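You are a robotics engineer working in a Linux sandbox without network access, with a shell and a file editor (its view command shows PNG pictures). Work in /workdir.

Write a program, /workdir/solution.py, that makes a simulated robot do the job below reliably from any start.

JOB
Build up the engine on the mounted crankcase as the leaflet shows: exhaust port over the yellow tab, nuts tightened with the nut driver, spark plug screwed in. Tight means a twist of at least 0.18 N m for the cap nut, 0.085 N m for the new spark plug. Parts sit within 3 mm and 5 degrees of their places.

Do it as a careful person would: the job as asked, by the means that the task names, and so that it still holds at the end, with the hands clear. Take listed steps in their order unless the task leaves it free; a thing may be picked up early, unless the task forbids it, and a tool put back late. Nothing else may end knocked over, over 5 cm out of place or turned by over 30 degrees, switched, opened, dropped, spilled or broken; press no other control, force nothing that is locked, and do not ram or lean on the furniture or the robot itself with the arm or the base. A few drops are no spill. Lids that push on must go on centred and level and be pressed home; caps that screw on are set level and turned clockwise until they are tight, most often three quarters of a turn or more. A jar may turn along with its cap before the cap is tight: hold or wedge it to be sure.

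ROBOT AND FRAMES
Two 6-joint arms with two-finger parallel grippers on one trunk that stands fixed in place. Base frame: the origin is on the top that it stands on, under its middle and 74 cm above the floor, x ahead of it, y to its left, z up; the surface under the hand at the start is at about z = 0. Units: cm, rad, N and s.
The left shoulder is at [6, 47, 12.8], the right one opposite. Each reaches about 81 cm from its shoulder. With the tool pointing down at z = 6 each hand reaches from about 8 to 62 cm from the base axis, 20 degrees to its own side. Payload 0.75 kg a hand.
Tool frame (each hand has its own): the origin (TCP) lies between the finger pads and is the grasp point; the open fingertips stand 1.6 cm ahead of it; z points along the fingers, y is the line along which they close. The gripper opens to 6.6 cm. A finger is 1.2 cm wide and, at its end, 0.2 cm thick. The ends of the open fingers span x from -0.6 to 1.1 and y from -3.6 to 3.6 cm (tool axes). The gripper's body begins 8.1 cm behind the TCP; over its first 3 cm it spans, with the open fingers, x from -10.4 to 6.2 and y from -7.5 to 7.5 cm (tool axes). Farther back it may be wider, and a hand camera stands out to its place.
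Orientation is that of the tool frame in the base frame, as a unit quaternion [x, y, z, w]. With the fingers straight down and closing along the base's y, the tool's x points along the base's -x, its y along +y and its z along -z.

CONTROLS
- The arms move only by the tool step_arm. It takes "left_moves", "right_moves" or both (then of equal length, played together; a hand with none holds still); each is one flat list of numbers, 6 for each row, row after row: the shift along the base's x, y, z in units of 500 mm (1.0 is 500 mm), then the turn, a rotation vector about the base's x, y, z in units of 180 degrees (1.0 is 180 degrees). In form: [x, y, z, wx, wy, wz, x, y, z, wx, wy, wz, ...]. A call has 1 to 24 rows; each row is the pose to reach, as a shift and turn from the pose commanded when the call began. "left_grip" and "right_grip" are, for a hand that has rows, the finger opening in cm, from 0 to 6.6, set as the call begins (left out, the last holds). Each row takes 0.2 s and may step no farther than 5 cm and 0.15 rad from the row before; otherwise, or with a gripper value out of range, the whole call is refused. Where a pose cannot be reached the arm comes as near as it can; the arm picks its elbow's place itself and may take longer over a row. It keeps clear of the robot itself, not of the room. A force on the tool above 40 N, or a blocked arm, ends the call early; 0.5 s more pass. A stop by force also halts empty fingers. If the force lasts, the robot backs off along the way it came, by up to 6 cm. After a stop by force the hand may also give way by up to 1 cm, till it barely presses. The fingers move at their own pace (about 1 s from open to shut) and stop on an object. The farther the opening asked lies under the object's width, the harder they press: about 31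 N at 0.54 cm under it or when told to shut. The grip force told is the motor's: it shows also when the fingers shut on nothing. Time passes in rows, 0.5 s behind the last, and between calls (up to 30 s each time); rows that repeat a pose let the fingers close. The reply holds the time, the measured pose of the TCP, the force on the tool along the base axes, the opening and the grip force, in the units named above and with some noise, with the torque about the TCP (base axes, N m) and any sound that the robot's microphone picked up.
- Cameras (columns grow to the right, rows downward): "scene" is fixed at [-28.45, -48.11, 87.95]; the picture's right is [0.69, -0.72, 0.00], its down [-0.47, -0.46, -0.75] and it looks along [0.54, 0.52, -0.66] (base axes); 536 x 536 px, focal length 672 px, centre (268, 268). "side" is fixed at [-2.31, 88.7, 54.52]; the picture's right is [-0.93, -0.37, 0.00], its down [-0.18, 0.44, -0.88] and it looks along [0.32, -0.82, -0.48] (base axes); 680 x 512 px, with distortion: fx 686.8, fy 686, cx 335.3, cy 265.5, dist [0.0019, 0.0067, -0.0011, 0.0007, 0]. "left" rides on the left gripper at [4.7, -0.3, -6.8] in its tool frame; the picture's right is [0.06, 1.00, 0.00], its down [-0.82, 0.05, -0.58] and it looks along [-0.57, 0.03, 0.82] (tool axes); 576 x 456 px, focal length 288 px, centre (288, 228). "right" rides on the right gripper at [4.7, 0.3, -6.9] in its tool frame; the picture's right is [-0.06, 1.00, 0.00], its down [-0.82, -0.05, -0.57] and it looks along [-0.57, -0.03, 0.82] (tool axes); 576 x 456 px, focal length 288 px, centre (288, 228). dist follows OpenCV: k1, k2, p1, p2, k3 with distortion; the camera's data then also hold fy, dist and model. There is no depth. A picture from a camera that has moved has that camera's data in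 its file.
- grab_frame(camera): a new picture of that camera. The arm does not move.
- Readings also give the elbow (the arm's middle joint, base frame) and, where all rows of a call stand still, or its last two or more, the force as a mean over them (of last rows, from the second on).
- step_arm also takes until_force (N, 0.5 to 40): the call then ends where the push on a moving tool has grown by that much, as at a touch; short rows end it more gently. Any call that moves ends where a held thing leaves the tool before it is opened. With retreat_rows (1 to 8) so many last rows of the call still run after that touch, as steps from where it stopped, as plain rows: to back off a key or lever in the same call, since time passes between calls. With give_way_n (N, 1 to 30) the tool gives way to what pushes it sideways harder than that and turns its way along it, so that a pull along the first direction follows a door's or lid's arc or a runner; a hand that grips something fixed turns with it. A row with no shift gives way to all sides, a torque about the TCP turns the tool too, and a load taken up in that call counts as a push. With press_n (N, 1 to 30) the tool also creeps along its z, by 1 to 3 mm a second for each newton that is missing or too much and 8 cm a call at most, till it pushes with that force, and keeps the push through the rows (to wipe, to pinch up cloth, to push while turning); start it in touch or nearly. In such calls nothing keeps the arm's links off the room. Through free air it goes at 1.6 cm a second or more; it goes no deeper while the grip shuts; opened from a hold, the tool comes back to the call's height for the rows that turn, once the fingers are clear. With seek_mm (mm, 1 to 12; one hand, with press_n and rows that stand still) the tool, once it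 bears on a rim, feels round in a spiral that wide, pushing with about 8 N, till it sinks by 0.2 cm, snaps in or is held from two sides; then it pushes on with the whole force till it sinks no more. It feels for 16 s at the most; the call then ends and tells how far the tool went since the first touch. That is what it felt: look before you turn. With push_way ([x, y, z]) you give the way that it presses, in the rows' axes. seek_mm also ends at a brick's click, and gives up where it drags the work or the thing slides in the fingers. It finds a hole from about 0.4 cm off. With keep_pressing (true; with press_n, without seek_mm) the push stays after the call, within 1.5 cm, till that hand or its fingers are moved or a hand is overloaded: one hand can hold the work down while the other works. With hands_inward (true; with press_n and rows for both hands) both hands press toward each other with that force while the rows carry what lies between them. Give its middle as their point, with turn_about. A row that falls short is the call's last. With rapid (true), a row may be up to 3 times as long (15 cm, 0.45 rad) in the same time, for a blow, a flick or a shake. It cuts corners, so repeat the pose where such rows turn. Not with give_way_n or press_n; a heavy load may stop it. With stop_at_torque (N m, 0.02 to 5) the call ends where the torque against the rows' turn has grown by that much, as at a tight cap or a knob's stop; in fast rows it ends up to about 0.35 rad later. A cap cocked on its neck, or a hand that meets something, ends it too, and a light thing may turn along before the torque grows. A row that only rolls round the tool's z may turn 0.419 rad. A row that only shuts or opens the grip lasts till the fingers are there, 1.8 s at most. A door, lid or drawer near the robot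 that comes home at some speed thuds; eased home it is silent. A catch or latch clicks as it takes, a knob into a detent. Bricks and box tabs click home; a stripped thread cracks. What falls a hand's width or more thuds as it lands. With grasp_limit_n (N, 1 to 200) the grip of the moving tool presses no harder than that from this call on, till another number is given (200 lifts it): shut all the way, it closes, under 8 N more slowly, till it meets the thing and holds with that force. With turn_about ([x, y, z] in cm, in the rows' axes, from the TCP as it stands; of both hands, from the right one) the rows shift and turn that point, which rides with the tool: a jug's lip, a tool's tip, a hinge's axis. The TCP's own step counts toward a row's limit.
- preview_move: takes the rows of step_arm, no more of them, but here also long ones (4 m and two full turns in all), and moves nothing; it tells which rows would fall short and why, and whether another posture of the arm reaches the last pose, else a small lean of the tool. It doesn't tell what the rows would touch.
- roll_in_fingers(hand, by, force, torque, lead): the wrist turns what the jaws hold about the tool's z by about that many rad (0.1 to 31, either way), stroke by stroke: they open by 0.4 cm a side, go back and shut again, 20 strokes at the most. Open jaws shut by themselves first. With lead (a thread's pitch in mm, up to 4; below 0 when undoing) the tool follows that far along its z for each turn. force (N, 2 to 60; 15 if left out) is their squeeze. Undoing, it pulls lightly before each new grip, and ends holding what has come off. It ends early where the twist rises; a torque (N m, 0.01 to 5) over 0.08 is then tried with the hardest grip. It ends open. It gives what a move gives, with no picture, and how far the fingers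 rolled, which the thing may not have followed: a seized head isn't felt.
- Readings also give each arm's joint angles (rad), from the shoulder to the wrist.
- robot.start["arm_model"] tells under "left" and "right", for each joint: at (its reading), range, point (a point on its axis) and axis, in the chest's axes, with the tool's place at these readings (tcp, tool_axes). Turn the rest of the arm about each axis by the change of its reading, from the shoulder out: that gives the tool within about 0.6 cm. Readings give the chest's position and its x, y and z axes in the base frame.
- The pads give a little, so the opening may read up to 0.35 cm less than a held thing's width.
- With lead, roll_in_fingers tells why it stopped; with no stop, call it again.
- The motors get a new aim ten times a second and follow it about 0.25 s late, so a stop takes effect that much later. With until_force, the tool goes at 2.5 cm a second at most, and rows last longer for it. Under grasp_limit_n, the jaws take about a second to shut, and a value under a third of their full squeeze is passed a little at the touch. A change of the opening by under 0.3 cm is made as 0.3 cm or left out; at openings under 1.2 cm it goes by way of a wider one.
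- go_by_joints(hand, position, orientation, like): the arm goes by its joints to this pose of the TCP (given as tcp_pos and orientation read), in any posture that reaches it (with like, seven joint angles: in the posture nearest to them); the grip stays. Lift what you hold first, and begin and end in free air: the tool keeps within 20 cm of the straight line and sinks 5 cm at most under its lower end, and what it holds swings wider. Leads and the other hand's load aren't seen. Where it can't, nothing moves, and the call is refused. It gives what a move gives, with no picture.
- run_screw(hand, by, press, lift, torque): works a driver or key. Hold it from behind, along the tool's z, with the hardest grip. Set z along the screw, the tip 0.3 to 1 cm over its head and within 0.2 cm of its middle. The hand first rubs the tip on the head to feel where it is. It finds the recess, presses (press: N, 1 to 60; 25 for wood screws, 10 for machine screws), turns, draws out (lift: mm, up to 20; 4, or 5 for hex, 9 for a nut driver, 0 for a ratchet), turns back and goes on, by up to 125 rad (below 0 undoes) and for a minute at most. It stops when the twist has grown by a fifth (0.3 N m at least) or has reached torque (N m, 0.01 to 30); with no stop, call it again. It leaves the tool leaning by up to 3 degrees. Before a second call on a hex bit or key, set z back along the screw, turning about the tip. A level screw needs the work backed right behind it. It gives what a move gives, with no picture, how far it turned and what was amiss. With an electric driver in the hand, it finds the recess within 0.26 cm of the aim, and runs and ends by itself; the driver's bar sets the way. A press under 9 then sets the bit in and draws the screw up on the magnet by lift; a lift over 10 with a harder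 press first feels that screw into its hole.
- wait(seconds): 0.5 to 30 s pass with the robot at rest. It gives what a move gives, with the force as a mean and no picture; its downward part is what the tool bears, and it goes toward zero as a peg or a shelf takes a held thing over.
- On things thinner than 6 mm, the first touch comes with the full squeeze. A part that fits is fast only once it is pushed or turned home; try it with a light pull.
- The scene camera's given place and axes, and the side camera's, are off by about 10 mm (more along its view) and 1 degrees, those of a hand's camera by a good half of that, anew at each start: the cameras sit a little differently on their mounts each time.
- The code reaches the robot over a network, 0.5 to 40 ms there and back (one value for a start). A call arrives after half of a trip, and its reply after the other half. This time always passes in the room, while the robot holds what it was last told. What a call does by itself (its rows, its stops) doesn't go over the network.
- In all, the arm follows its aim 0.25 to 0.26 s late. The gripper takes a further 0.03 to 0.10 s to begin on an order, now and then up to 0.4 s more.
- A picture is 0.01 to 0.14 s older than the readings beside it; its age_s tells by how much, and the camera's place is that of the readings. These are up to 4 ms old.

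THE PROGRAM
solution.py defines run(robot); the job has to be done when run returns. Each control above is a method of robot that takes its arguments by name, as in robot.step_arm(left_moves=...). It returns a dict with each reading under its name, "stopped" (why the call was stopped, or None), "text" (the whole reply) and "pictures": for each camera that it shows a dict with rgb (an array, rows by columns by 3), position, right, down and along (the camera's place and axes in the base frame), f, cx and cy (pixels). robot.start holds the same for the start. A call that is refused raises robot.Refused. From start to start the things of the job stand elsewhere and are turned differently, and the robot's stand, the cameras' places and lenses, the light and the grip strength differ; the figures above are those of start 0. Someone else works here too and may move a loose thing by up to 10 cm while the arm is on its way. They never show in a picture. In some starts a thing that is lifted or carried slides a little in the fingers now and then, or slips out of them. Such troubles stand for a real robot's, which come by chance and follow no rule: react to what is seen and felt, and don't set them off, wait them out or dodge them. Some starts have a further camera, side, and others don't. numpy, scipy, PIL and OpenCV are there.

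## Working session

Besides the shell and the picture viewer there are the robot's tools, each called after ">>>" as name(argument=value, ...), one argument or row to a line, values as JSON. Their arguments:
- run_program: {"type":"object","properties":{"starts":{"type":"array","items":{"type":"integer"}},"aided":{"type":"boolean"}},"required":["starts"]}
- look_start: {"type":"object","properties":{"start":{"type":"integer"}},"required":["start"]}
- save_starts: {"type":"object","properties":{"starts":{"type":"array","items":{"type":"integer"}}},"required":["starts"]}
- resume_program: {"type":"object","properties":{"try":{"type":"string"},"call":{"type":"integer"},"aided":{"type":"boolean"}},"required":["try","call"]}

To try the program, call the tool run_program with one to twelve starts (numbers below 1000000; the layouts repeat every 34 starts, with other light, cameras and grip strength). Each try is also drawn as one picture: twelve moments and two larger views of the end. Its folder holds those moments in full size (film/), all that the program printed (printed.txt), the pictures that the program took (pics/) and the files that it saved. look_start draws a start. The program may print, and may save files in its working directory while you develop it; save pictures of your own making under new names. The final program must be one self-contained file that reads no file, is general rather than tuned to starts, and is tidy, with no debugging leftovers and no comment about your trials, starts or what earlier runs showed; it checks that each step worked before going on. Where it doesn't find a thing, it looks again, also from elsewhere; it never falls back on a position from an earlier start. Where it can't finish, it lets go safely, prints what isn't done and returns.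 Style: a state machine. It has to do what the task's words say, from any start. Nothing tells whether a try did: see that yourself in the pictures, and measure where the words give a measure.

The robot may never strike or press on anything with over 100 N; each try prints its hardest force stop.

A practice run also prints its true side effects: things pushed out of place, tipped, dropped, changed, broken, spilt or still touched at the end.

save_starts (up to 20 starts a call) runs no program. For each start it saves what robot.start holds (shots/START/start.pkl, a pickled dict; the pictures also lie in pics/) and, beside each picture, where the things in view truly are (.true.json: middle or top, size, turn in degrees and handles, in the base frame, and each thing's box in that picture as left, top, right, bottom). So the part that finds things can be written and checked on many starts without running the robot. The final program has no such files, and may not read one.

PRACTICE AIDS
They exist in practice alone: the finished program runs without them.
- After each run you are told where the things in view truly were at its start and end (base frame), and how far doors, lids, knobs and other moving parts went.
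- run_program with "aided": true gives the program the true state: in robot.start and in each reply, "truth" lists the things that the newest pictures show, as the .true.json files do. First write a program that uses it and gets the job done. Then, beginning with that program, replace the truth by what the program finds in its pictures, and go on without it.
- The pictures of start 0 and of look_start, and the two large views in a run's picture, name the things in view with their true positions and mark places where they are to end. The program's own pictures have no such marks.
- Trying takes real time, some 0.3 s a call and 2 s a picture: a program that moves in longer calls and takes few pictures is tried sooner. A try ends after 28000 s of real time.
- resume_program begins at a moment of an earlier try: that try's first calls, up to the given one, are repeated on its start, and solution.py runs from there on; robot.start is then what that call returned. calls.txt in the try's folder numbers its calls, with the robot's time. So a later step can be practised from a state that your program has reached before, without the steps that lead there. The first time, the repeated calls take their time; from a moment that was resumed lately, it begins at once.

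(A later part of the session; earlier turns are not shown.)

View /workdir/view/scenes0.png

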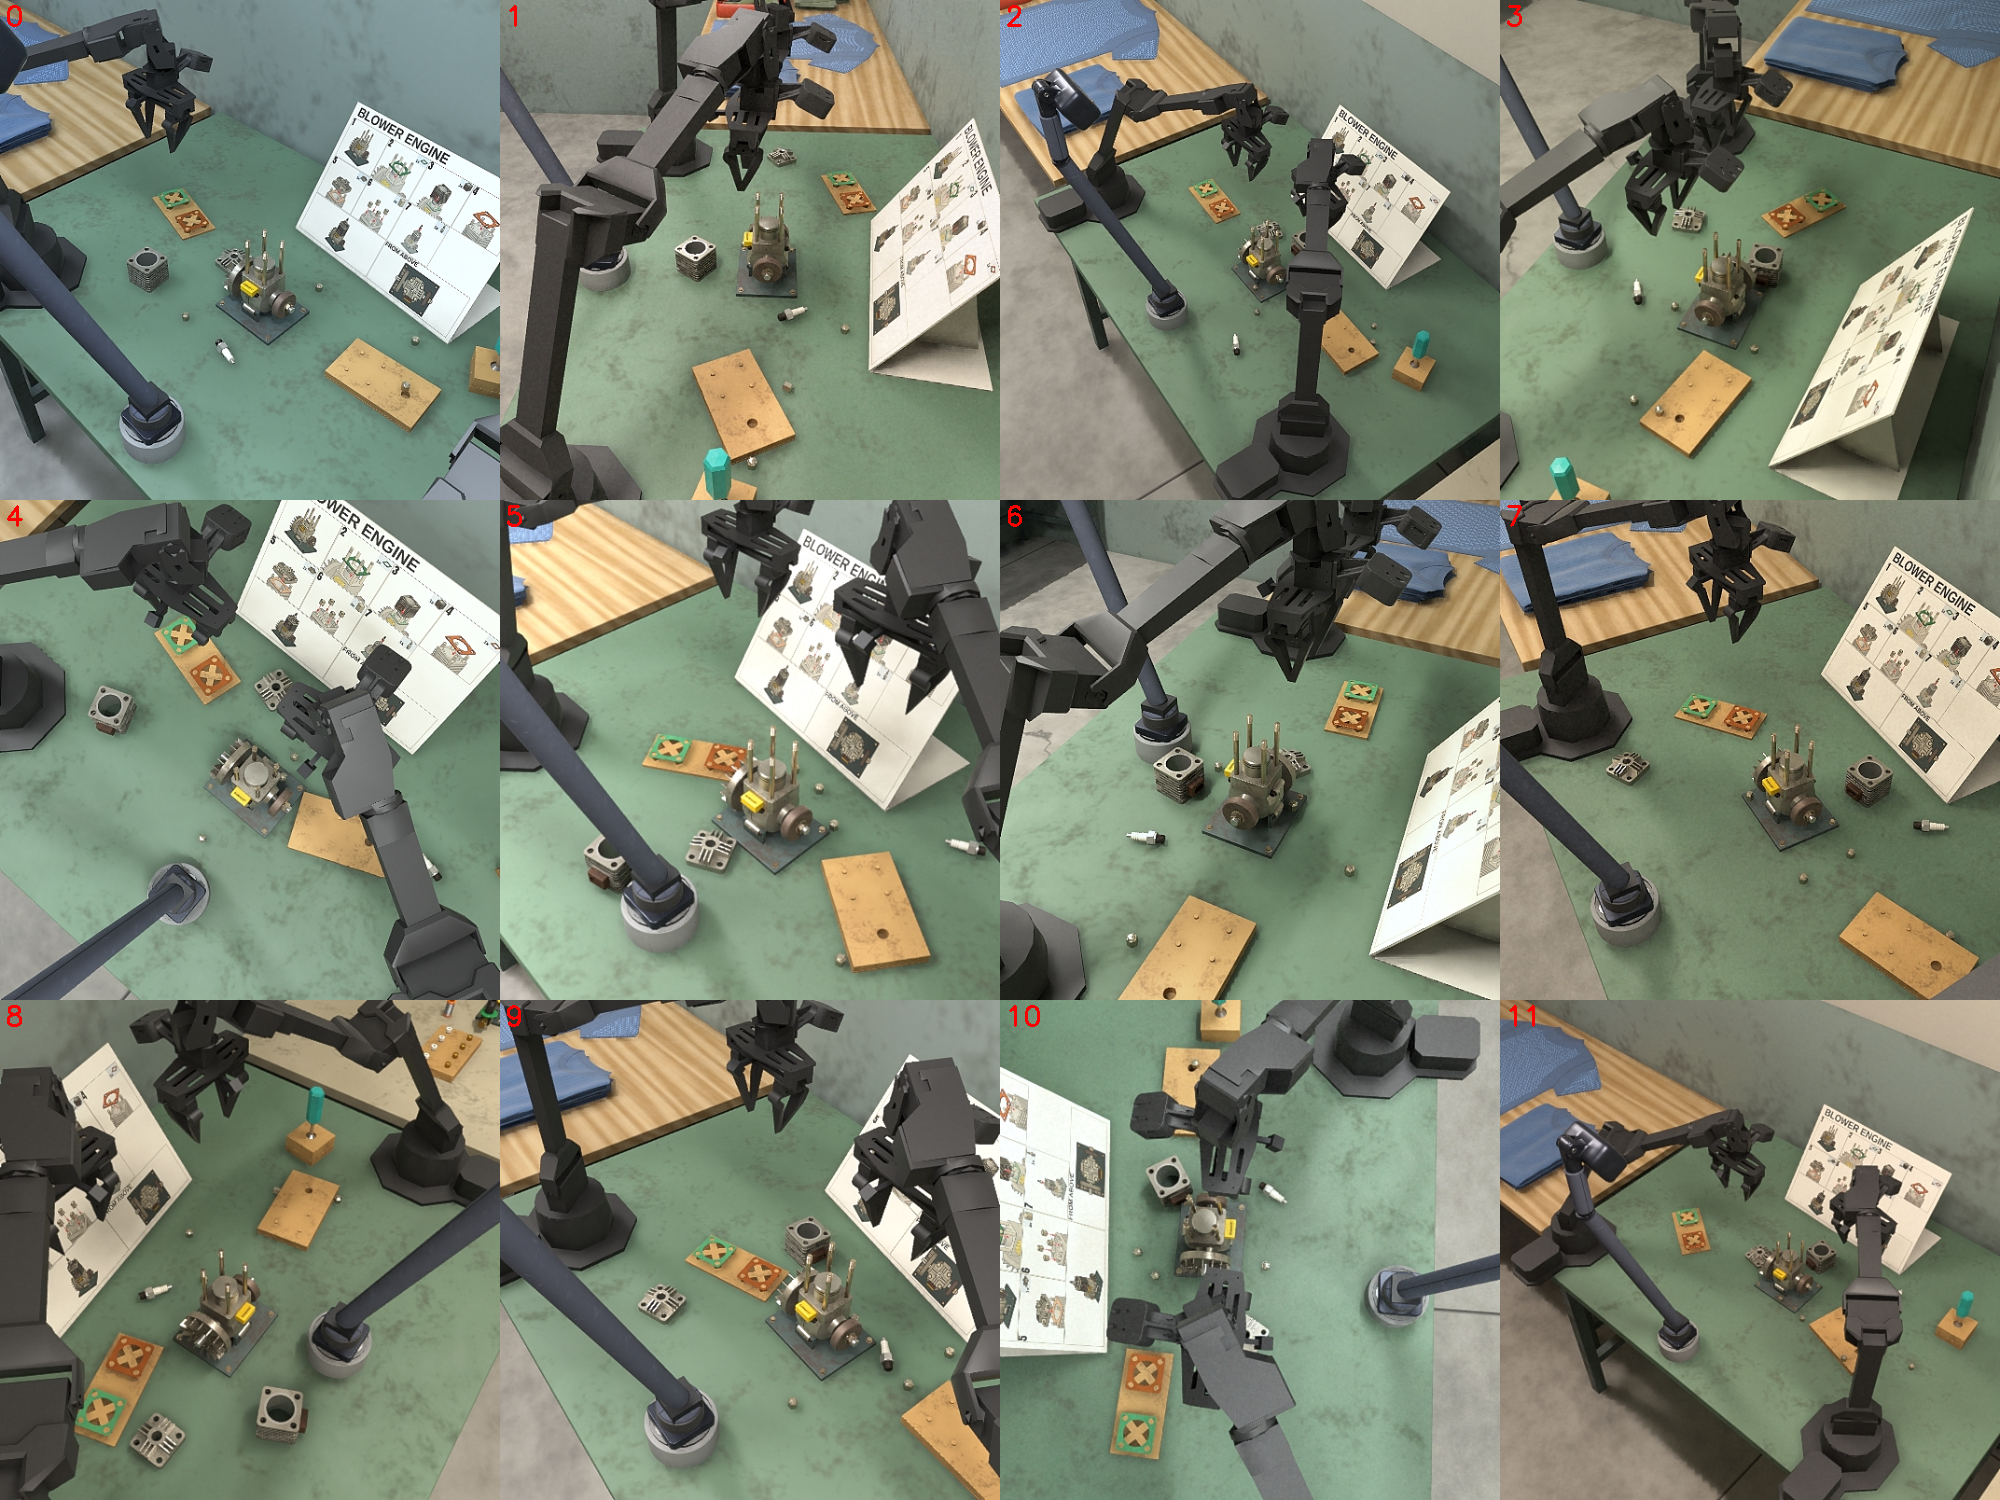

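View /workdir/view/leaf.png

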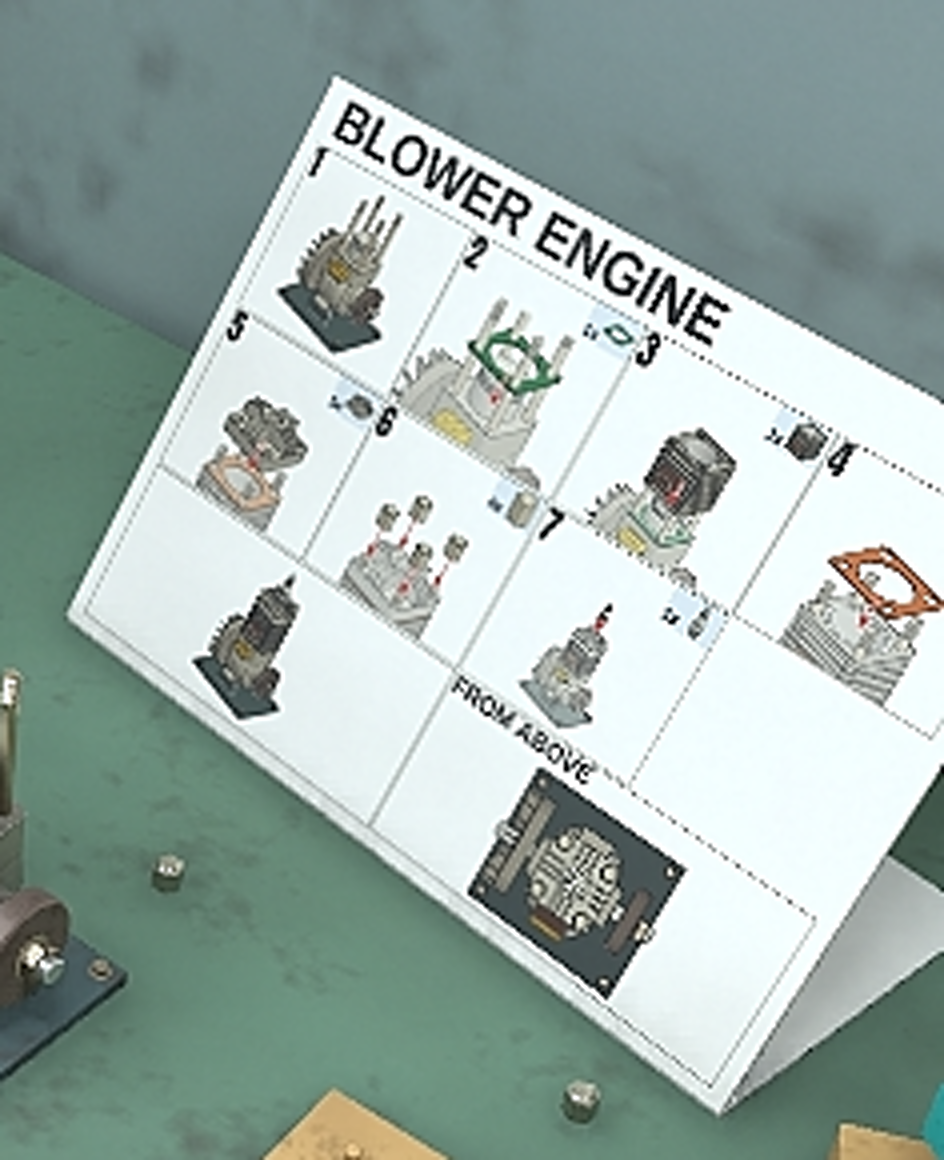

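View /workdir/view/scenes1.png

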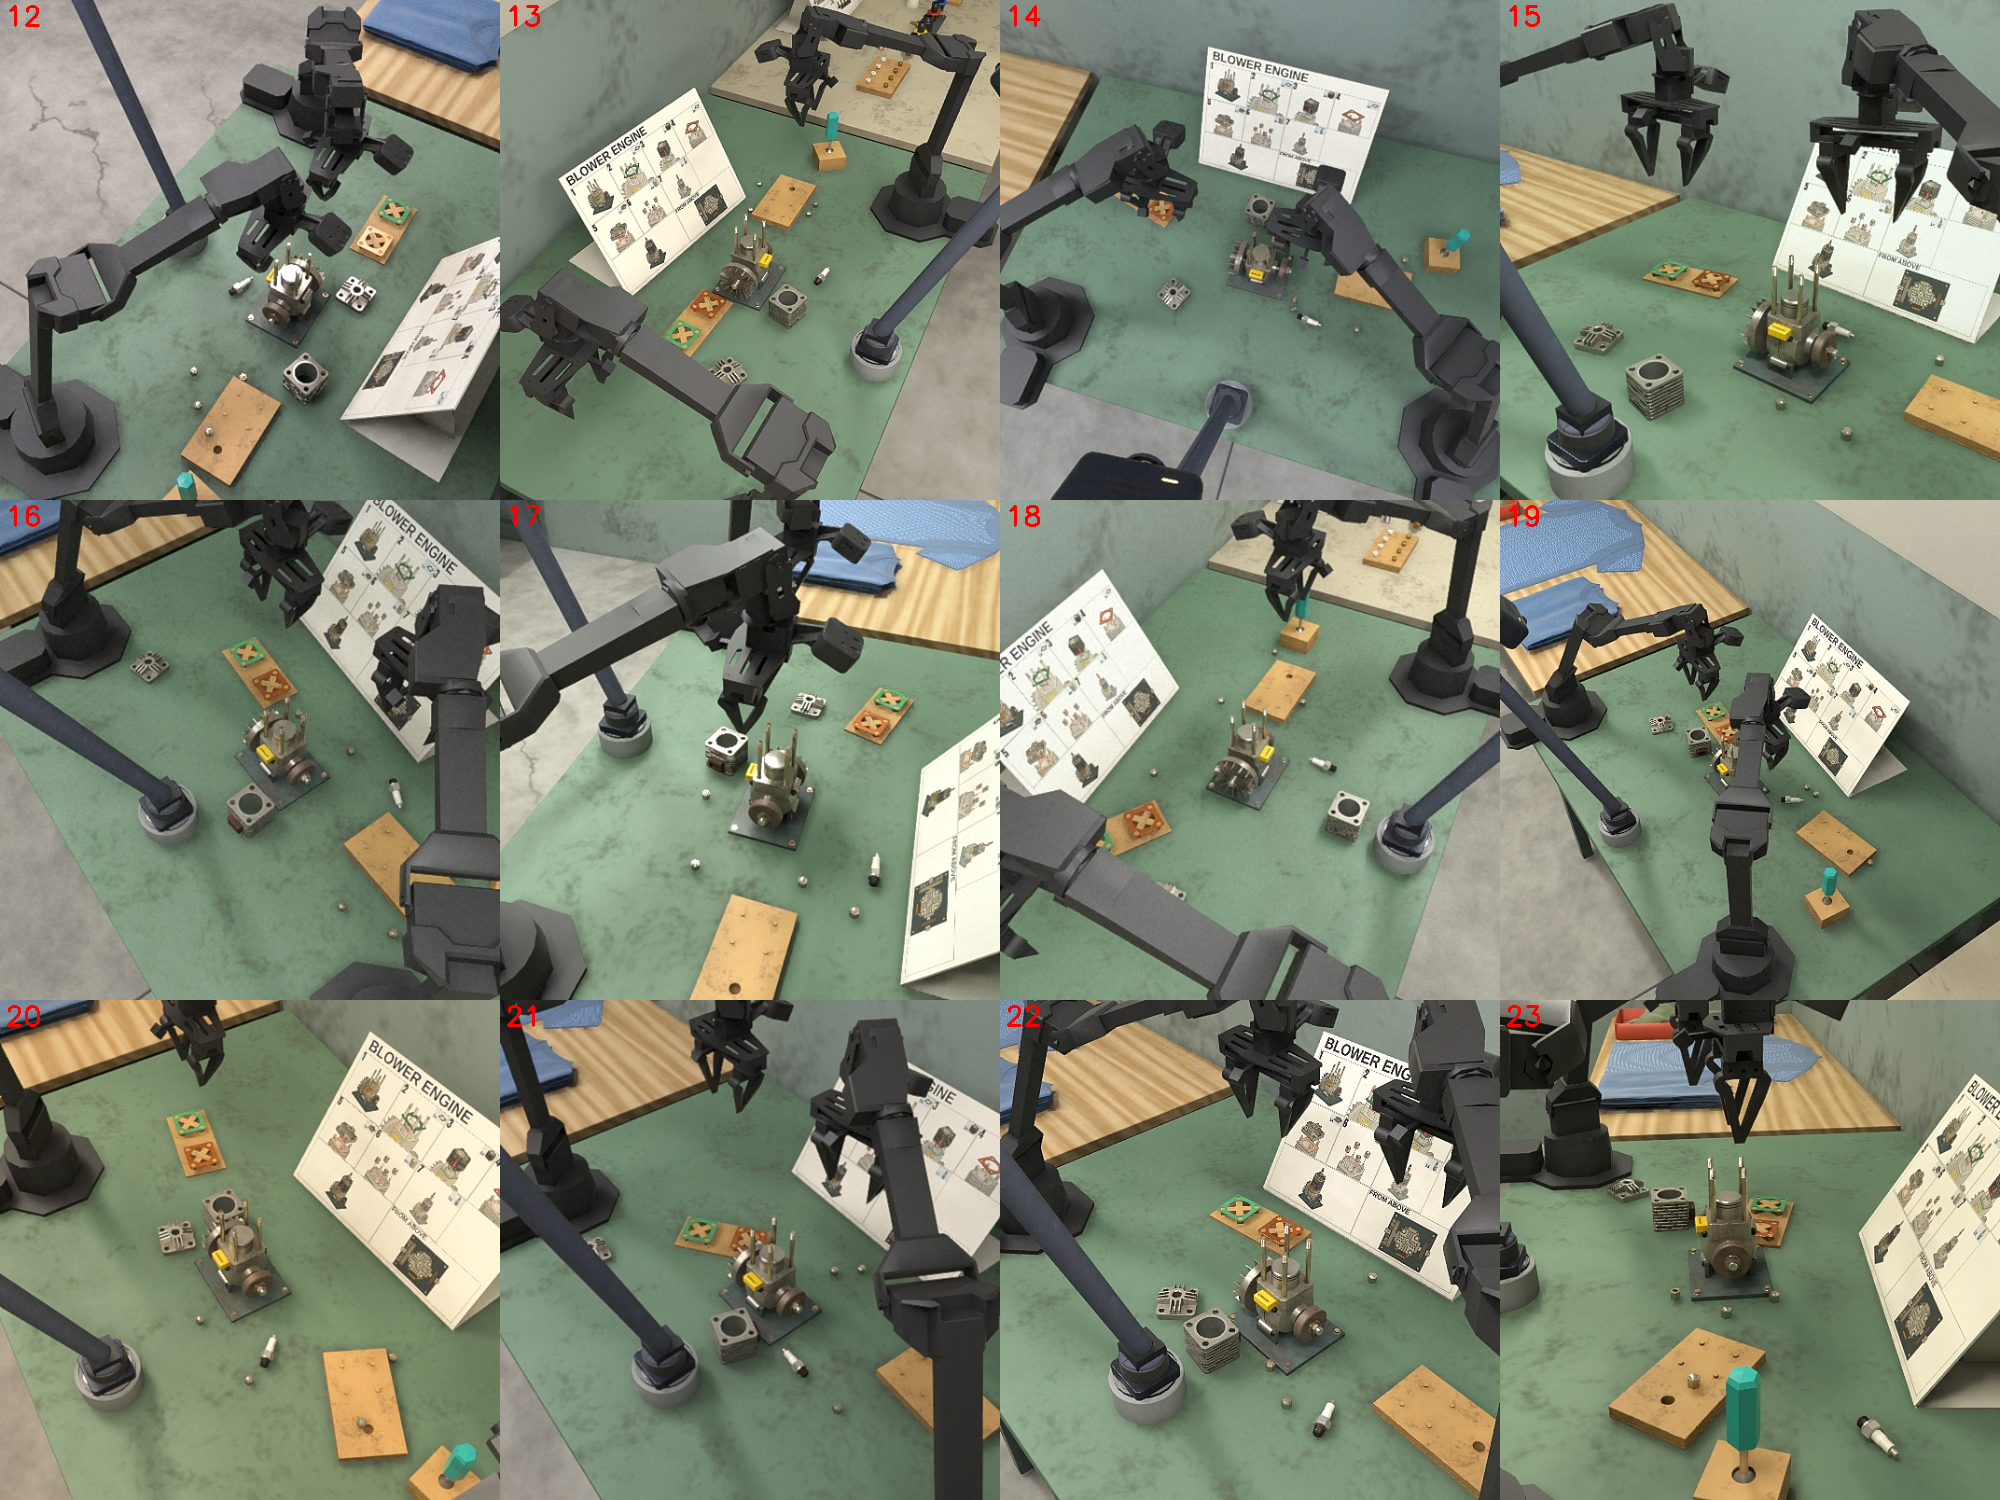

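```bash
cd /workdir; python3 - <<'E'
import pickle, json, numpy as np, cv2
for i in range(34):
    t=json.load(open(f'shots/{i}/pics/000_scene.true.json'))['things']
    print(i, ' | '.join(f"{x['name'].split()[-1][:4] if 'gasket' not in x['name'] else x['name'][:3]} {x['centre'][0]:.0f},{x['centre'][1]:.0f}{(',z%.1f'%x['centre'][2]) if x['name']=='cap nut' and x['centre'][2]>0.9 else ''}{(' y%d'%x['yaw']) if x['name']!='cap nut' else ''}{(' T%d'%x['tilt']) if x['tilt'] else ''}" for x in t if x['name'] not in ('green base gasket','copper head gasket','teal nut driver')))
E
```

```text
0 barr 22,30 y-172 | head 37,20 y-3 | nut 20,16 | nut 44,3 | nut 46,-18 | nut 35,-23,z2.3 | plug 19,4 y-14 T90 | gas 40,40 y-106 | stan 48,-32 y-63 | boar 34,-20 y-86
1 barr 18,3 y144 | head 35,47 y32 | nut 36,-25 T90 | nut 31,-38 | nut 27,10 | nut 46,-13 | plug 37,-10 y118 T90 | boar 28,-28 y-64 | gas 51,32 y-76 | leaf 61,-2 y-98
2 barr 41,-2 y-91 | head 37,9 y-16 | nut 18,-12 | nut 22,-6,z1.5 | nut 36,-35 | nut 40,-32 | plug 9,-18 y151 T90 | boar 30,-30 y-92 | gas 31,29 y-93 | leaf 60,-3 y-91 | stan 39,-46 y-67
3 barr 36,8 y10 | head 16,16 y13 | nut 32,-27,z2.3 | nut 27,-26 | nut 41,-9 | nut 24,-6 | plug 16,-6 y-148 T90 | boar 36,-22 y-102 | gas 37,29 y-121 | leaf 62,-8 y-93 | stan 29,-46 y-91
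4 barr 16,30 y-70 | head 38,11 y74 | nut 31,0 | nut 26,-1,z1.5 | nut 9,3 | nut 30,-15,z2.3 | plug 30,-29 y166 T90 | gas 34,26 y-105 | boar 25,-15 y-68 | leaf 54,5 y-91
5 barr -0,11 y-76 | head 12,4 y-61 | nut 33,2 | nut 29,-5 | nut 13,-20 | nut 34,8 | plug 40,-20 y-154 T90 | leaf 50,12 y-98 | gas 24,21 y-57 | boar 22,-18 y-123 | stan 35,-42 y-116
6 barr 9,-8 y79 | head 22,4 y-36 | nut 12,-1 | nut 18,-35 | nut 39,-12 | nut 27,-5,z1.5 | plug 10,-20 y-72 T90 | gas 27,26 y-84 | leaf 54,-2 y-87 | boar 26,-35 y-90
7 barr 46,4 y-79 | head 11,30 y30 | nut 36,-6 | nut 27,12,z1.5 | nut 27,-7 | nut 40,-25 | plug 51,-8 y57 T90 | stan 37,-40 y-107 | gas 32,35 y-51 | boar 34,-24 y-68 | leaf 67,16 y-90
8 barr 1,15 y-65 | head 14,28 y-91 | nut 34,-5 | nut 26,2 | nut 27,-23 T90 | nut 16,-28 | plug 31,9 y-33 T90 | gas 25,25 y-75 | leaf 50,6 y-83 | boar 21,-22 y-81 | stan 28,-38 y-99
9 barr 37,17 y-4 | head 9,22 y-160 | nut 31,-13 | nut 32,0,z1.5 | nut 15,-6 | nut 40,-13 | plug 32,-8 y142 T90 | gas 24,22 y-70 | boar 31,-25 y-90 | leaf 57,6 y-99
10 barr 40,-17 y-148 | head 25,8 y-30 | nut 22,-4 | nut 44,-5 | nut 41,-1 | nut 38,-40,z2.3 | plug 22,-17 y-122 T90 | gas 41,21 y-92 | boar 38,-35 y-89 | leaf 60,-7 y-83
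11 barr 44,-9 y-102 | head 35,4 y-10 | nut 32,-46 | nut 27,-10,z1.5 | nut 26,-18 | nut 22,-33,z2.3 | plug 47,-31 y82 T90 | boar 28,-30 y-105 | gas 29,26 y-124 | stan 48,-48 y-88 | leaf 66,-7 y-93
12 barr 38,-15 y165 | head 37,6 y-96 | nut 23,-29 | nut 28,-33,z2.3 | nut 19,-24 | nut 27,-21 | plug 17,-4 y161 T90 | gas 35,24 y-90 | boar 31,-30 y-90 | leaf 57,2 y-93 | stan 32,-44 y-100
13 barr 20,-4 y-14 | head 24,17 y-115 | nut 42,-29 | nut 45,-38 | nut 29,-38 | nut 29,-34 | plug 18,-16 y-7 T90 | boar 36,-35 y-90 | stan 33,-56 y-52 | leaf 59,-14 y-100
14 barr 46,6 y-9 | head 20,20 y67 | nut 44,-31 | nut 24,-23 | nut 25,-8 T90 | nut 27,-8 T90 | plug 23,-12 y-7 T90 | boar 36,-25 y-90 | gas 43,36 y-108 | leaf 66,5 y-92
15 barr 14,4 y167 | head 19,21 y15 | nut 46,-26 | nut 40,3 | nut 23,-22 | nut 23,-12 | plug 44,-10 y0 T90 | boar 36,-35 y-90 | gas 43,23 y-79 | leaf 66,-8 y-95 | stan 30,-54 y-104
16 barr 11,-8 y-85 | head 14,31 y13 | nut 14,-29 | nut 32,4 | nut 34,-8 | nut 18,-37 | plug 35,-20 y-28 T90 | boar 26,-30 y-90 | gas 32,17 y-95 | leaf 55,3 y-96 | stan 38,-44 y-63
17 barr 20,0 y-14 | head 31,22 y175 | nut 40,-21 | nut 24,-23 | nut 20,-9 | nut 49,-23 | plug 50,-15 y-177 T90 | boar 36,-35 y-90 | gas 46,24 y-107 | leaf 66,-10 y-89 | stan 27,-52 y-63
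18 barr 11,-1 y0 | head 32,28 y6 | nut 43,-39 | nut 49,6 | nut 30,-26 | nut 47,-19 | plug 20,-12 y87 T90 | boar 36,-27 y-91 | stan 40,-46 y-91 | gas 46,20 y-124
19 barr 30,13 y-17 | head 26,28 y-17 | nut 45,-42 | nut 47,-18 | nut 46,-15 | nut 30,-15 | plug 41,-16 y54 T90 | boar 42,-33 y-80 | gas 40,19 y-94 | stan 29,-46 y-95 | leaf 64,-3 y-94
20 barr 30,20 y179 | head 21,20 y-105 | nut 19,-10 | nut 17,3 | nut 40,-18 | nut 29,-25,z2.3 | plug 24,-8 y132 T90 | gas 34,40 y-102 | stan 34,-38 y-77 | boar 32,-22 y-115 | leaf 59,3 y-83
21 barr 12,-1 y72 | head 3,31 y-98 | nut 40,-3 | nut 34,-30,z2.3 | nut 35,0 | nut 17,-20 | plug 17,-10 y177 T90 | gas 25,19 y-54 | boar 30,-28 y-94 | leaf 57,5 y-92
22 barr 12,0 y84 | head 13,11 y47 | nut 13,-14 | nut 33,-36 | nut 15,-7 | nut 40,-4 | plug 15,-19 y115 T90 | gas 35,18 y-82 | boar 26,-30 y-90 | leaf 54,6 y-87 | stan 36,-48 y-119
23 barr 24,20 y92 | head 16,33 y33 | nut 24,-4 T180 | nut 26,-25,z2.3 | nut 31,-9 | nut 38,-6 | plug 44,-34 y23 T90 | boar 26,-23 y-126 | gas 39,18 y-107 | leaf 62,-10 y-96 | stan 30,-41 y-112
24 barr 43,14 y128 | head 9,26 y59 | nut 31,-35 | nut 42,-1 | nut 38,-14 | nut 23,-17 | plug 42,-8 y69 T90 | boar 36,-25 y-90 | gas 43,32 y-71 | leaf 66,-2 y-88
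25 barr 48,1 y-145 | head 18,32 y-20 | nut 37,-2 | nut 21,3 | nut 26,-26 T90 | nut 44,-19 | plug 48,-11 y6 T90 | boar 33,-15 y-91 | gas 43,32 y-71 | leaf 66,18 y-88 | stan 50,-32 y-98
26 barr 53,23 y-12 | head 15,11 y-146 | nut 24,-8 | nut 47,-31,z2.3 | nut 28,-31 | nut 50,-6 | plug 30,-16 y174 T82 | boar 42,-25 y-78 | gas 39,18 y-53 | leaf 66,-13 y-94
27 barr 41,16 y5 | head 2,21 y42 | nut 34,11 | nut 20,-30 | nut 37,-18 T90 | nut 19,-27 | plug 37,-9 y34 T90 | stan 22,-41 y-97 | gas 26,26 y-85 | boar 35,-27 y-98 | leaf 57,6 y-91
28 barr 17,29 y68 | head 10,3 y130 | nut 30,-16 | nut 15,-9 | nut 31,-25 | nut 40,-31 | plug 39,-20 y-171 T90 | boar 25,-21 y-85 | gas 35,15 y-64 | leaf 54,8 y-90 | stan 42,-45 y-72
29 barr 42,17 y-77 | head 16,27 y-72 | nut 35,-9 | nut 41,-11 | nut 44,-7 | nut 45,7 | plug 17,-14 y-69 T90 | gas 33,32 y-59 | boar 31,-25 y-90 | leaf 62,6 y-92
30 barr 17,10 y150 | head 3,21 y-165 | nut 18,-39 | nut 36,-44 T90 | nut 20,-22 | nut 35,-5 | plug 8,-16 y146 T90 | boar 33,-38 y-114 | gas 32,25 y-103 | leaf 56,-6 y-86
31 barr -0,18 y-140 | head 24,19 y161 | nut 13,-18 | nut 29,-28,z2.3 | nut 10,10 | nut 27,-3 | plug 19,-7 y-82 T90 | gas 33,36 y-86 | stan 25,-40 y-125 | boar 26,-21 y-97
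32 barr 51,24 y29 | head 23,13 y-53 | nut 26,-13 | nut 19,3 T180 | nut 20,-16 | nut 44,-12 | plug 34,-14 y111 T90 | gas 36,14 y-98 | boar 31,-30 y-90 | leaf 57,-5 y-90
33 barr 32,7 y83 | head 16,17 y-145 | nut 36,-29,z2.3 | nut 19,-31 | nut 44,-27 | nut 34,-10 | plug 22,-24 y-47 T90 | boar 32,-31 y-94 | stan 43,-36 y-102 | leaf 57,2 y-105 | gas 27,32 y-99
```

>>> look_start(
  start=3,
)

```text
time: 0.0
left_tcp_pos: [26.94, 10.87, 29.31]
left_orientation: [0.0, 1.0, 0.005, -0.003]
left_wrist_force: [0.3, 0.6, 1.1]
left_moment: [-0.03, 0.01, -0.01]
left_width: 6.6
left_finger_force: 0.0
left_joint angles: [1.045, 0.257, 0.0, 1.011, 0.0, 1.887, 1.044]
left_elbow: [12.69, 35.4, 40.28]
right_tcp_pos: [26.76, -11.26, 29.34]
right_orientation: [-0.001, 1.0, -0.005, -0.003]
right_wrist_force: [0.1, 1.2, -0.3]
right_moment: [-0.01, 0.02, 0.01]
right_width: 6.6
right_finger_force: 0.1
right_joint angles: [1.044, 0.237, 0.0, 1.037, 0.0, 1.878, 1.042]
right_elbow: [12.51, -35.91, 40.58]
chest position: [0.01, 0.02, 12.81]
chest axes: [[1.0, 0.0004, 0.0], [-0.0004, 1.0, 0.0], [0.0, 0.0, 1.0]]
pictures: runs/003_start3/pics/000_scene.png, runs/003_start3/pics/000_right.png, runs/003_start3/pics/000_left.png, runs/003_start3/pics/000_side.png
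```

```bash
cd /workdir; cat > solution.py <<'E'
import time, os, pickle
import numpy as np
from scipy.spatial.transform import Rotation as Rot

LOG=[]
class Arm:
    def __init__(s, robot, side):
        s.r=robot; s.side=side
        s.p=np.array(robot.start[side+'_tcp_pos'],float)
        s.R=Rot.from_quat(robot.start[side+'_orientation'])
    def go(s,p,R=None,grip=None,hold=2,**kw):
        R=s.R if R is None else R
        d=np.array(p,float)-s.p; w=(R*s.R.inv()).as_rotvec()
        n=max(1,int(np.ceil(max(np.linalg.norm(d)/3.5,np.linalg.norm(w)/0.14))))
        rows=[np.r_[d*k/n/50,w*k/n/np.pi] for k in range(1,n+1)]
        rows+= [rows[-1]]*min(hold,24-n)
        a={s.side+'_moves':[float(x) for r in rows for x in r]}
        if grip is not None: a[s.side+'_grip']=grip
        t=time.time()
        o=s.r.step_arm(**a,**kw)
        s.p=np.array(p,float); s.R=R
        print('go',s.side,np.round(p,2),'->',o[s.side+'_tcp_pos'],o[s.side+'_orientation'],o[s.side+'_wrist_force'],o['stopped'],list(o.get('pictures',{})),'t',o['time'],round(time.time()-t,2))
        return o
def down(yaw=0,pitch=0):
    return Rot.from_euler('z',yaw,degrees=True)*Rot.from_euler('y',pitch,degrees=True)*Rot.from_quat([0,1,0,0])
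def run(robot):
    print(os.getcwd())
    L=Arm(robot,'left'); R=Arm(robot,'right')
    def snap(c):
        t=time.time()
        o=robot.grab_frame(camera=c)
        print('snap',c,o['time'] if 'time' in o else None,round(time.time()-t,2),list(o))
        LOG.append(o)
        return o
    o=L.go([30,10,30],down(0,-25))
    print(o['text']); print(list(o))
    o=snap('left'); print(o['text']); print(o.get('truth'))
    L.go([40,10,30],down(0,-25)); snap('left')
    L.go([40,0,30],down(0,-25)); snap('left')
    L.go([30,10,25],down(0,0)); snap('left')
    L.go([30,10,25],down(0,30)); snap('left')
    L.go([36,20,10],down(0,0)); snap('left')
    L.go([36,20,10],down(0,30)); snap('left')
    L.go([39,36,8],down(0,0)); snap('left')
    L.go([42,45,8],down(0,0)); snap('left')
    L.go([22,29.5,12],down(0,0)); snap('left')
    L.go([20,15.5,12],down(0,0))
    L.go([20,15.5,5],down(0,0)); snap('left')
    L.go([19,4,6],down(0,0)); snap('left')
    L.go([25,20,25],down(0,0)); snap('scene')
    pickle.dump(LOG,open('log.pkl','wb'))
E
```

```text
(no output)
```

>>> run_program(
  starts=[0],
  aided=true,
)

```text
start 0: the program ran to its end; ended at 26 s after 27 calls; force stops 0; side effects: none; picture: runs/004_start0/film.png
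truly, at the start (base frame, cm): green base gasket middle [41.8, 45.0, 1.6], turned -106.0 degrees; finned cylinder barrel middle [21.7, 29.5, 2.7], turned -172.0 degrees; copper head gasket middle [39.2, 35.7, 1.6], turned -106.0 degrees; cylinder head middle [37.0, 19.9, 1.3], turned -3.0 degrees; cap nut middle [19.9, 15.5, 0.7], turned -175.0 degrees; cap nut middle [43.9, 2.9, 0.7], turned 83.0 degrees; cap nut middle [46.0, -18.4, 0.7], turned -121.0 degrees; cap nut middle [35.0, -23.4, 2.3], turned 154.0 degrees; new spark plug middle [19.3, 3.8, 1.0], turned -14.0 degrees; teal nut driver middle [48.4, -32.5, 8.5], turned -63.0 degrees; gasket rest middle [40.5, 40.3, 0.8], turned -106.0 degrees; nut driver stand middle [48.4, -32.5, 2.0], turned -63.0 degrees; peg board middle [33.9, -19.7, 1.0], turned -86.0 degrees
truly, at the end (base frame, cm): green base gasket middle [41.8, 45.0, 1.6], turned -106.0 degrees; finned cylinder barrel middle [21.7, 29.5, 2.7], turned -172.0 degrees; copper head gasket middle [39.2, 35.7, 1.6], turned -106.0 degrees; cylinder head middle [37.0, 19.9, 1.3], turned -3.0 degrees; cap nut middle [19.9, 15.5, 0.7], turned -175.0 degrees; cap nut middle [43.9, 2.9, 0.7], turned 83.0 degrees; cap nut middle [46.0, -18.4, 0.7], turned -121.0 degrees; cap nut middle [35.0, -23.4, 2.3], turned 154.0 degrees; new spark plug middle [19.3, 3.8, 1.0], turned -14.0 degrees; teal nut driver middle [48.4, -32.5, 8.5], turned -63.0 degrees; gasket rest middle [40.5, 40.3, 0.8], turned -106.0 degrees; nut driver stand middle [48.4, -32.5, 2.0], turned -63.0 degrees; peg board middle [33.9, -19.7, 1.0], turned -86.0 degrees
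e': [40.5, 40.3, 0.8], 'size': [17.0, 8.0, 1.5], 'yaw': -106.0, 'tilt': 0, 'foot_top_z': [0.0, 1.5]}]
go left [40 10 30] -> [39.85, 9.96, 29.67] [0.004, 0.976, 0.003, 0.217] [-7.8, 11.1, -8.2] None [] t 3.7 2.71
snap left None 1.1 ['stopped', 'text', 'taken', 'truth', 'pictures']
go left [40  0 30] -> [40.09, 4.68, 29.54] [0.002, 0.976, 0.002, 0.216] [-1.8, 5.1, -2.1] None [] t 4.7 1.81
snap left None 0.98 ['stopped', 'text', 'taken', 'truth', 'pictures']
go left [30 10 25] -> [30.33, 14.43, 23.75] [0.001, 1.0, 0.011, -0.005] [6.7, -11.1, 4.0] None [] t 6.7 2.87
snap left None 1.46 ['stopped', 'text', 'taken', 'truth', 'pictures']
go left [30 10 25] -> [29.99, 14.8, 24.8] [0.0, 0.967, 0.001, -0.256] [-8.3, 6.8, -4.6] None [] t 8.4 2.56
snap left None 1.0 ['stopped', 'text', 'taken', 'truth', 'pictures']
go left [36 20 10] -> [35.83, 25.03, 9.12] [0.0, 1.0, 0.006, -0.009] [8.9, -6.0, 0.7] None [] t 10.6 2.69
snap left None 0.99 ['stopped', 'text', 'taken', 'truth', 'pictures']
go left [36 20 10] -> [35.68, 25.01, 9.97] [0.0, 0.967, -0.001, -0.256] [-8.6, 4.5, -1.3] None [] t 12.3 3.37
snap left None 1.35 ['stopped', 'text', 'taken', 'truth', 'pictures']
go left [39 36  8] -> [38.61, 40.96, 7.47] [-0.001, 1.0, -0.004, -0.01] [9.2, -1.6, -0.9] None [] t 14.2 3.12
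snap left None 0.92 ['stopped', 'text', 'taken', 'truth', 'pictures']
go left [42 45  8] -> [41.52, 49.77, 8.05] [-0.001, 1.0, -0.007, 0.001] [-9.3, -1.9, -1.3] None [] t 15.8 2.16
snap left None 1.07 ['stopped', 'text', 'taken', 'truth', 'pictures']
go left [22.  29.5 12. ] -> [22.11, 34.31, 12.08] [-0.001, 1.0, -0.003, 0.001] [6.4, -3.9, -0.5] None [] t 18.3 4.76
snap left None 1.51 ['stopped', 'text', 'taken', 'truth', 'pictures']
go left [20.  15.5 12. ] -> [19.85, 20.75, 12.22] [-0.001, 1.0, -0.001, 0.003] [-3.1, 6.6, -2.2] None [] t 20.2 2.7
go left [20.  15.5  5. ] -> [19.96, 20.45, 5.52] [-0.001, 1.0, -0.004, 0.005] [1.4, -0.9, 4.6] None [] t 21.5 2.0
snap left None 1.06 ['stopped', 'text', 'taken', 'truth', 'pictures']
go left [19  4  6] -> [18.79, 10.15, 5.98] [-0.079, 0.997, 0.007, -0.002] [0.6, 0.2, -0.6] stopped in row 6 (left hand): the arm was blocked (hand on something outside); the commanded pose is now the measured one [] t 23.5 3.35
snap left None 1.61 ['stopped', 'text', 'taken', 'truth', 'pictures']
go left [25 20 25] -> [24.95, 25.71, 24.51] [-0.078, 0.997, 0.01, -0.011] [-0.5, 0.3, -6.4] None [] t 26.0 2.18
snap scene None 1.04 ['stopped', 'text', 'taken', 'truth', 'pictures']
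```

```bash
cd /workdir; ls -R runs/004_start0; cut -c1-600 runs/004_start0/printed.txt | head -60; cat runs/004_start0/calls.txt | cut -c1-200
```

```text
runs/004_start0:
calls.txt
film
film.png
log.pkl
pics
printed.txt
solution.py

runs/004_start0/film:
00_0s.png
01_7s.png
02_7s.png
03_12s.png
04_12s.png
05_18s.png
06_18s.png
07_24s.png
08_24s.png
09_26s.png
10_26s.png
11_26s.png

runs/004_start0/pics:
000_left.json
000_left.png
000_right.json
000_right.png
000_scene.json
000_scene.png
000_side.json
000_side.png
002_left.json
002_left.png
004_left.json
004_left.png
006_left.json
006_left.png
009_left.json
009_left.png
011_left.json
011_left.png
013_left.json
013_left.png
016_left.json
016_left.png
018_left.json
018_left.png
020_left.json
020_left.png
023_left.json
023_left.png
026_left.json
026_left.png
029_left.json
029_left.png
031_scene.json
031_scene.png
/workdir/runs/004_start0
go left [30 10 30] -> [29.97, 10.14, 29.91] [0.003, 0.976, 0.003, 0.216] [-2.9, 10.1, -6.9] None [] t 2.1 4.14
time: 2.1
left_tcp_pos: [29.97, 10.14, 29.91]
left_orientation: [0.003, 0.976, 0.003, 0.216]
left_wrist_force: [-2.9, 10.1, -6.9]
left_mean force: [-3.79, 8.64, -6.13]
left_moment: [-0.22, -0.06, -0.13]
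left_width: 6.59
left_finger_force: 0.0
left_joint angles: [1.173, 0.166, 0.0, 1.183, -0.4, 1.614, 1.112]
left_elbow: [10.19, 37.0, 41.42]
right_tcp_pos: [30.04, -46.96, 32.6]
right_orientation: [-0.001, 1.0, 0.001, -0.003]
right_wrist_force: [-1.1, -0.2, -0.1]
right_mean force: [-0.85, 0.18, -0.65]
right_moment: [-0.04, 0.08, 0.02]
right_width: 6.59
right_finger_force: 0.0
right_joint angles: [0.0, -0.335, 0.0, 1.585, 0.002, 1.901, -0.002]
right_elbow: [1.71, -46.99, 43.11]
left joints allow a turn about the tool's z of: [4.014, -1.92]
chest position: [0.01, 0.01, 12.79]
chest axes: [[1.0, 0.0, 0.0], [0.0, 1.0, 0.0], [0.0, 0.0, 1.0]]
['stopped', 'text', 'time', 'left_tcp_pos', 'left_orientation', 'left_wrist_force', 'left_mean force', 'left_moment', 'left_width', 'left_finger_force', 'left_joint angles', 'left_elbow', 'right_tcp_pos', 'right_orientation', 'right_wrist_force', 'right_mean force', 'right_moment', 'right_width', 'right_finger_force', 'right_joint angles', 'right_elbow', "left joints allow a turn about the tool's z of", 'chest position', 'chest axes', 'truth', 'pictures']
snap left None 1.25 ['stopped', 'text', 'taken', 'truth', 'pictures']
taken
[{'name': 'green base gasket', 'centre': [41.8, 45.0, 1.6], 'size': [5.9, 5.9, 0.2], 'yaw': -106.0, 'tilt': 0, 'foot_top_z': [1.5, 1.7]}, {'name': 'finned cylinder barrel', 'centre': [21.7, 29.5, 2.7], 'size': [6.0, 7.1, 5.4], 'yaw': -172.0, 'tilt': 0, 'foot_top_z': [0.0, 5.4]}, {'name': 'copper head gasket', 'centre': [39.2, 35.7, 1.6], 'size': [5.9, 5.9, 0.2], 'yaw': -106.0, 'tilt': 0, 'foot_top_z': [1.5, 1.7]}, {'name': 'cylinder head', 'centre': [37.0, 19.9, 1.3], 'size': [6.0, 6.0, 2.6], 'yaw': -3.0, 'tilt': 0, 'foot_top_z': [0.0, 2.6]}, {'name': 'cap nut', 'centre': [19.9, 15.5, 0.7], 's
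go left [40 10 30] -> [39.85, 9.96, 29.67] [0.004, 0.976, 0.003, 0.217] [-7.8, 11.1, -8.2] None [] t 3.7 2.71
snap left None 1.1 ['stopped', 'text', 'taken', 'truth', 'pictures']
go left [40  0 30] -> [40.09, 4.68, 29.54] [0.002, 0.976, 0.002, 0.216] [-1.8, 5.1, -2.1] None [] t 4.7 1.81
snap left None 0.98 ['stopped', 'text', 'taken', 'truth', 'pictures']
go left [30 10 25] -> [30.33, 14.43, 23.75] [0.001, 1.0, 0.011, -0.005] [6.7, -11.1, 4.0] None [] t 6.7 2.87
snap left None 1.46 ['stopped', 'text', 'taken', 'truth', 'pictures']
go left [30 10 25] -> [29.99, 14.8, 24.8] [0.0, 0.967, 0.001, -0.256] [-8.3, 6.8, -4.6] None [] t 8.4 2.56
snap left None 1.0 ['stopped', 'text', 'taken', 'truth', 'pictures']
go left [36 20 10] -> [35.83, 25.03, 9.12] [0.0, 1.0, 0.006, -0.009] [8.9, -6.0, 0.7] None [] t 10.6 2.69
snap left None 0.99 ['stopped', 'text', 'taken', 'truth', 'pictures']
go left [36 20 10] -> [35.68, 25.01, 9.97] [0.0, 0.967, -0.001, -0.256] [-8.6, 4.5, -1.3] None [] t 12.3 3.37
snap left None 1.35 ['stopped', 'text', 'taken', 'truth', 'pictures']
go left [39 36  8] -> [38.61, 40.96, 7.47] [-0.001, 1.0, -0.004, -0.01] [9.2, -1.6, -0.9] None [] t 14.2 3.12
snap left None 0.92 ['stopped', 'text', 'taken', 'truth', 'pictures']
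go left [42 45  8] -> [41.52, 49.77, 8.05] [-0.001, 1.0, -0.007, 0.001] [-9.3, -1.9, -1.3] None [] t 15.8 2.16
snap left None 1.07 ['stopped', 'text', 'taken', 'truth', 'pictures']
go left [22.  29.5 12. ] -> [22.11, 34.31, 12.08] [-0.001, 1.0, -0.003, 0.001] [6.4, -3.9, -0.5] None [] t 18.3 4.76
snap left None 1.51 ['stopped', 'text', 'taken', 'truth', 'pictures']
go left [20.  15.5 12. ] -> [19.85, 20.75, 12.22] [-0.001, 1.0, -0.001, 0.003] [-3.1, 6.6, -2.2] None [] t 20.2 2.7
go left [20.  15.5  5. ] -> [19.96, 20.45, 5.52] [-0.001, 1.0, -0.004, 0.005] [1.4, -0.9, 4.6] None [] t 21.5 2.0
snap left None 1.06 ['stopped', 'text', 'taken', 'truth', 'pictures']
go left [19  4  6] -> [18.79, 10.15, 5.98] [-0.079, 0.997, 0.007, -0.002] [0.6, 0.2, -0.6] stopped in row 6 (left hand): the arm was blocked (hand on something outside); the commanded pose is now the measured one [] t 23.5 3.35
snap left None 1.61 ['stopped', 'text', 'taken', 'truth', 'pictures']
go left [25 20 25] -> [24.95, 25.71, 24.51] [-0.078, 0.997, 0.01, -0.011] [-0.5, 0.3, -6.4] None [] t 26.0 2.18
snap scene None 1.04 ['stopped', 'text', 'taken', 'truth', 'pictures']
1 2.1 s step_arm
2 2.1 s grab_frame
3 3.7 s step_arm
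4 3.7 s grab_frame
5 4.7 s step_arm
6 4.7 s grab_frame
7 6.7 s step_arm
8 6.7 s grab_frame
9 8.4 s step_arm
10 8.4 s grab_frame
11 10.6 s step_arm
12 10.6 s grab_frame
13 12.3 s step_arm
14 12.3 s grab_frame
15 14.2 s step_arm
16 14.2 s grab_frame
17 15.8 s step_arm
18 15.8 s grab_frame
19 18.3 s step_arm
20 18.3 s grab_frame
21 20.2 s step_arm
22 21.5 s step_arm
23 21.6 s grab_frame
24 23.5 s step_arm
25 23.5 s grab_frame
26 26.0 s step_arm
27 26.0 s grab_frame
```

View /workdir/runs/004_start0/film.png

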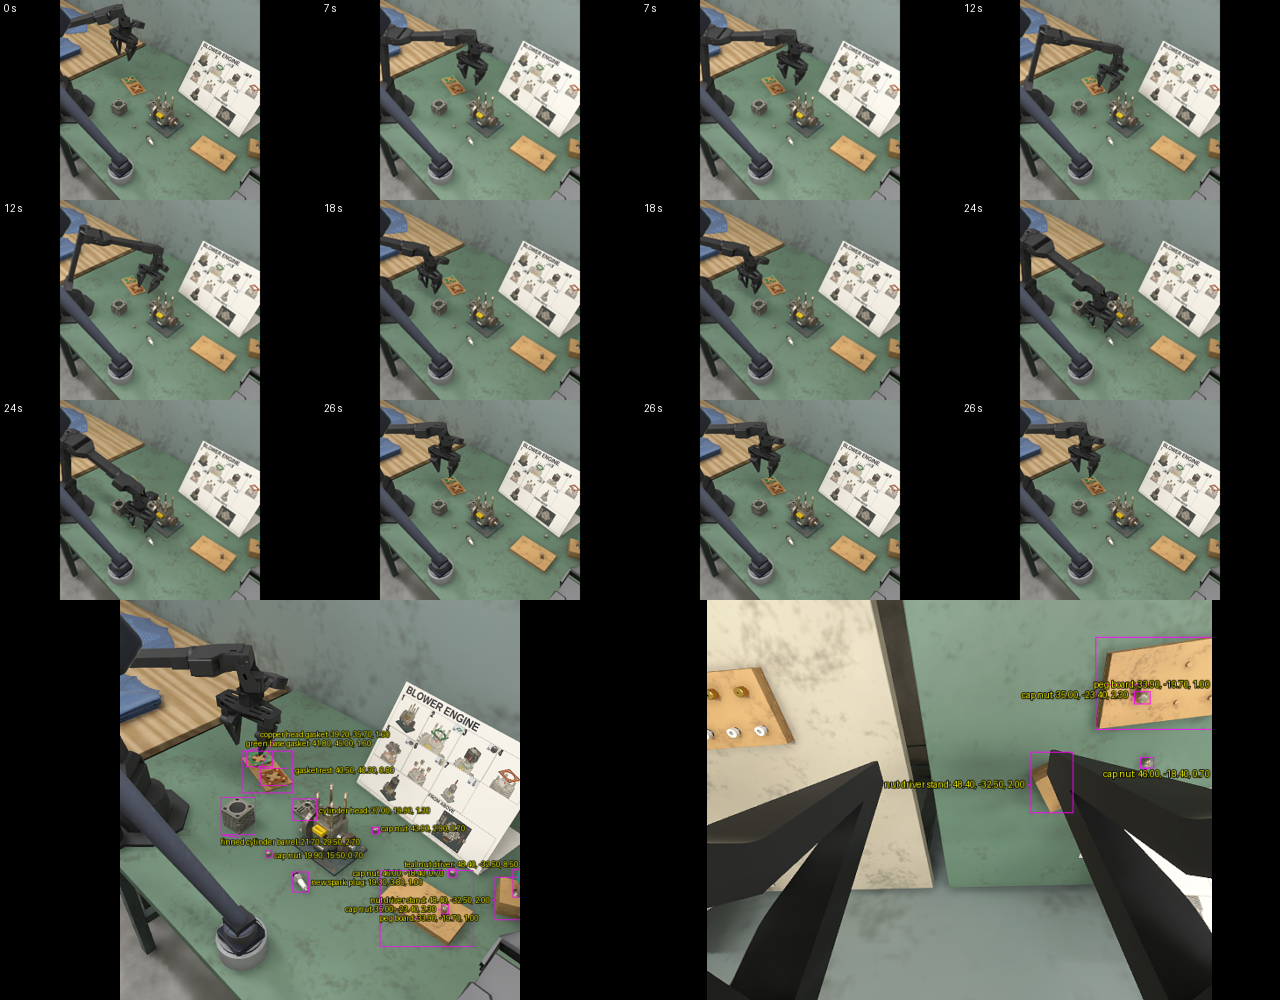

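```bash
cd /workdir; cat > mont.py <<'E'
import sys, glob, numpy as np, cv2
def mont(files,out,cols=3,scale=1.0,crop=None):
    ims=[]
    for f in files:
        im=cv2.imread(f) if isinstance(f,str) else f
        if crop: im=im[crop[1]:crop[3],crop[0]:crop[2]]
        im=cv2.resize(im,None,fx=scale,fy=scale,interpolation=cv2.INTER_CUBIC)
        if isinstance(f,str): cv2.putText(im,f.split('/')[-1][:-4],(3,15),0,0.5,(0,0,255),1)
        ims.append(im)
    h=max(i.shape[0] for i in ims); w=max(i.shape[1] for i in ims)
    ims=[cv2.copyMakeBorder(i,0,h-i.shape[0],0,w-i.shape[1],0) for i in ims]
    while len(ims)%cols: ims.append(np.zeros_like(ims[0]))
    cv2.imwrite(out,np.vstack([np.hstack(ims[r:r+cols]) for r in range(0,len(ims),cols)]))
if __name__=='__main__':
    mont(sys.argv[4:],sys.argv[1],int(sys.argv[2]),float(sys.argv[3]))
E
python3 mont.py view/m.png 3 1.1 runs/004_start0/pics/0{02,04,06,09,11,13,16,18,20,23,26,29}_left.png
```

```text
(no output)
```

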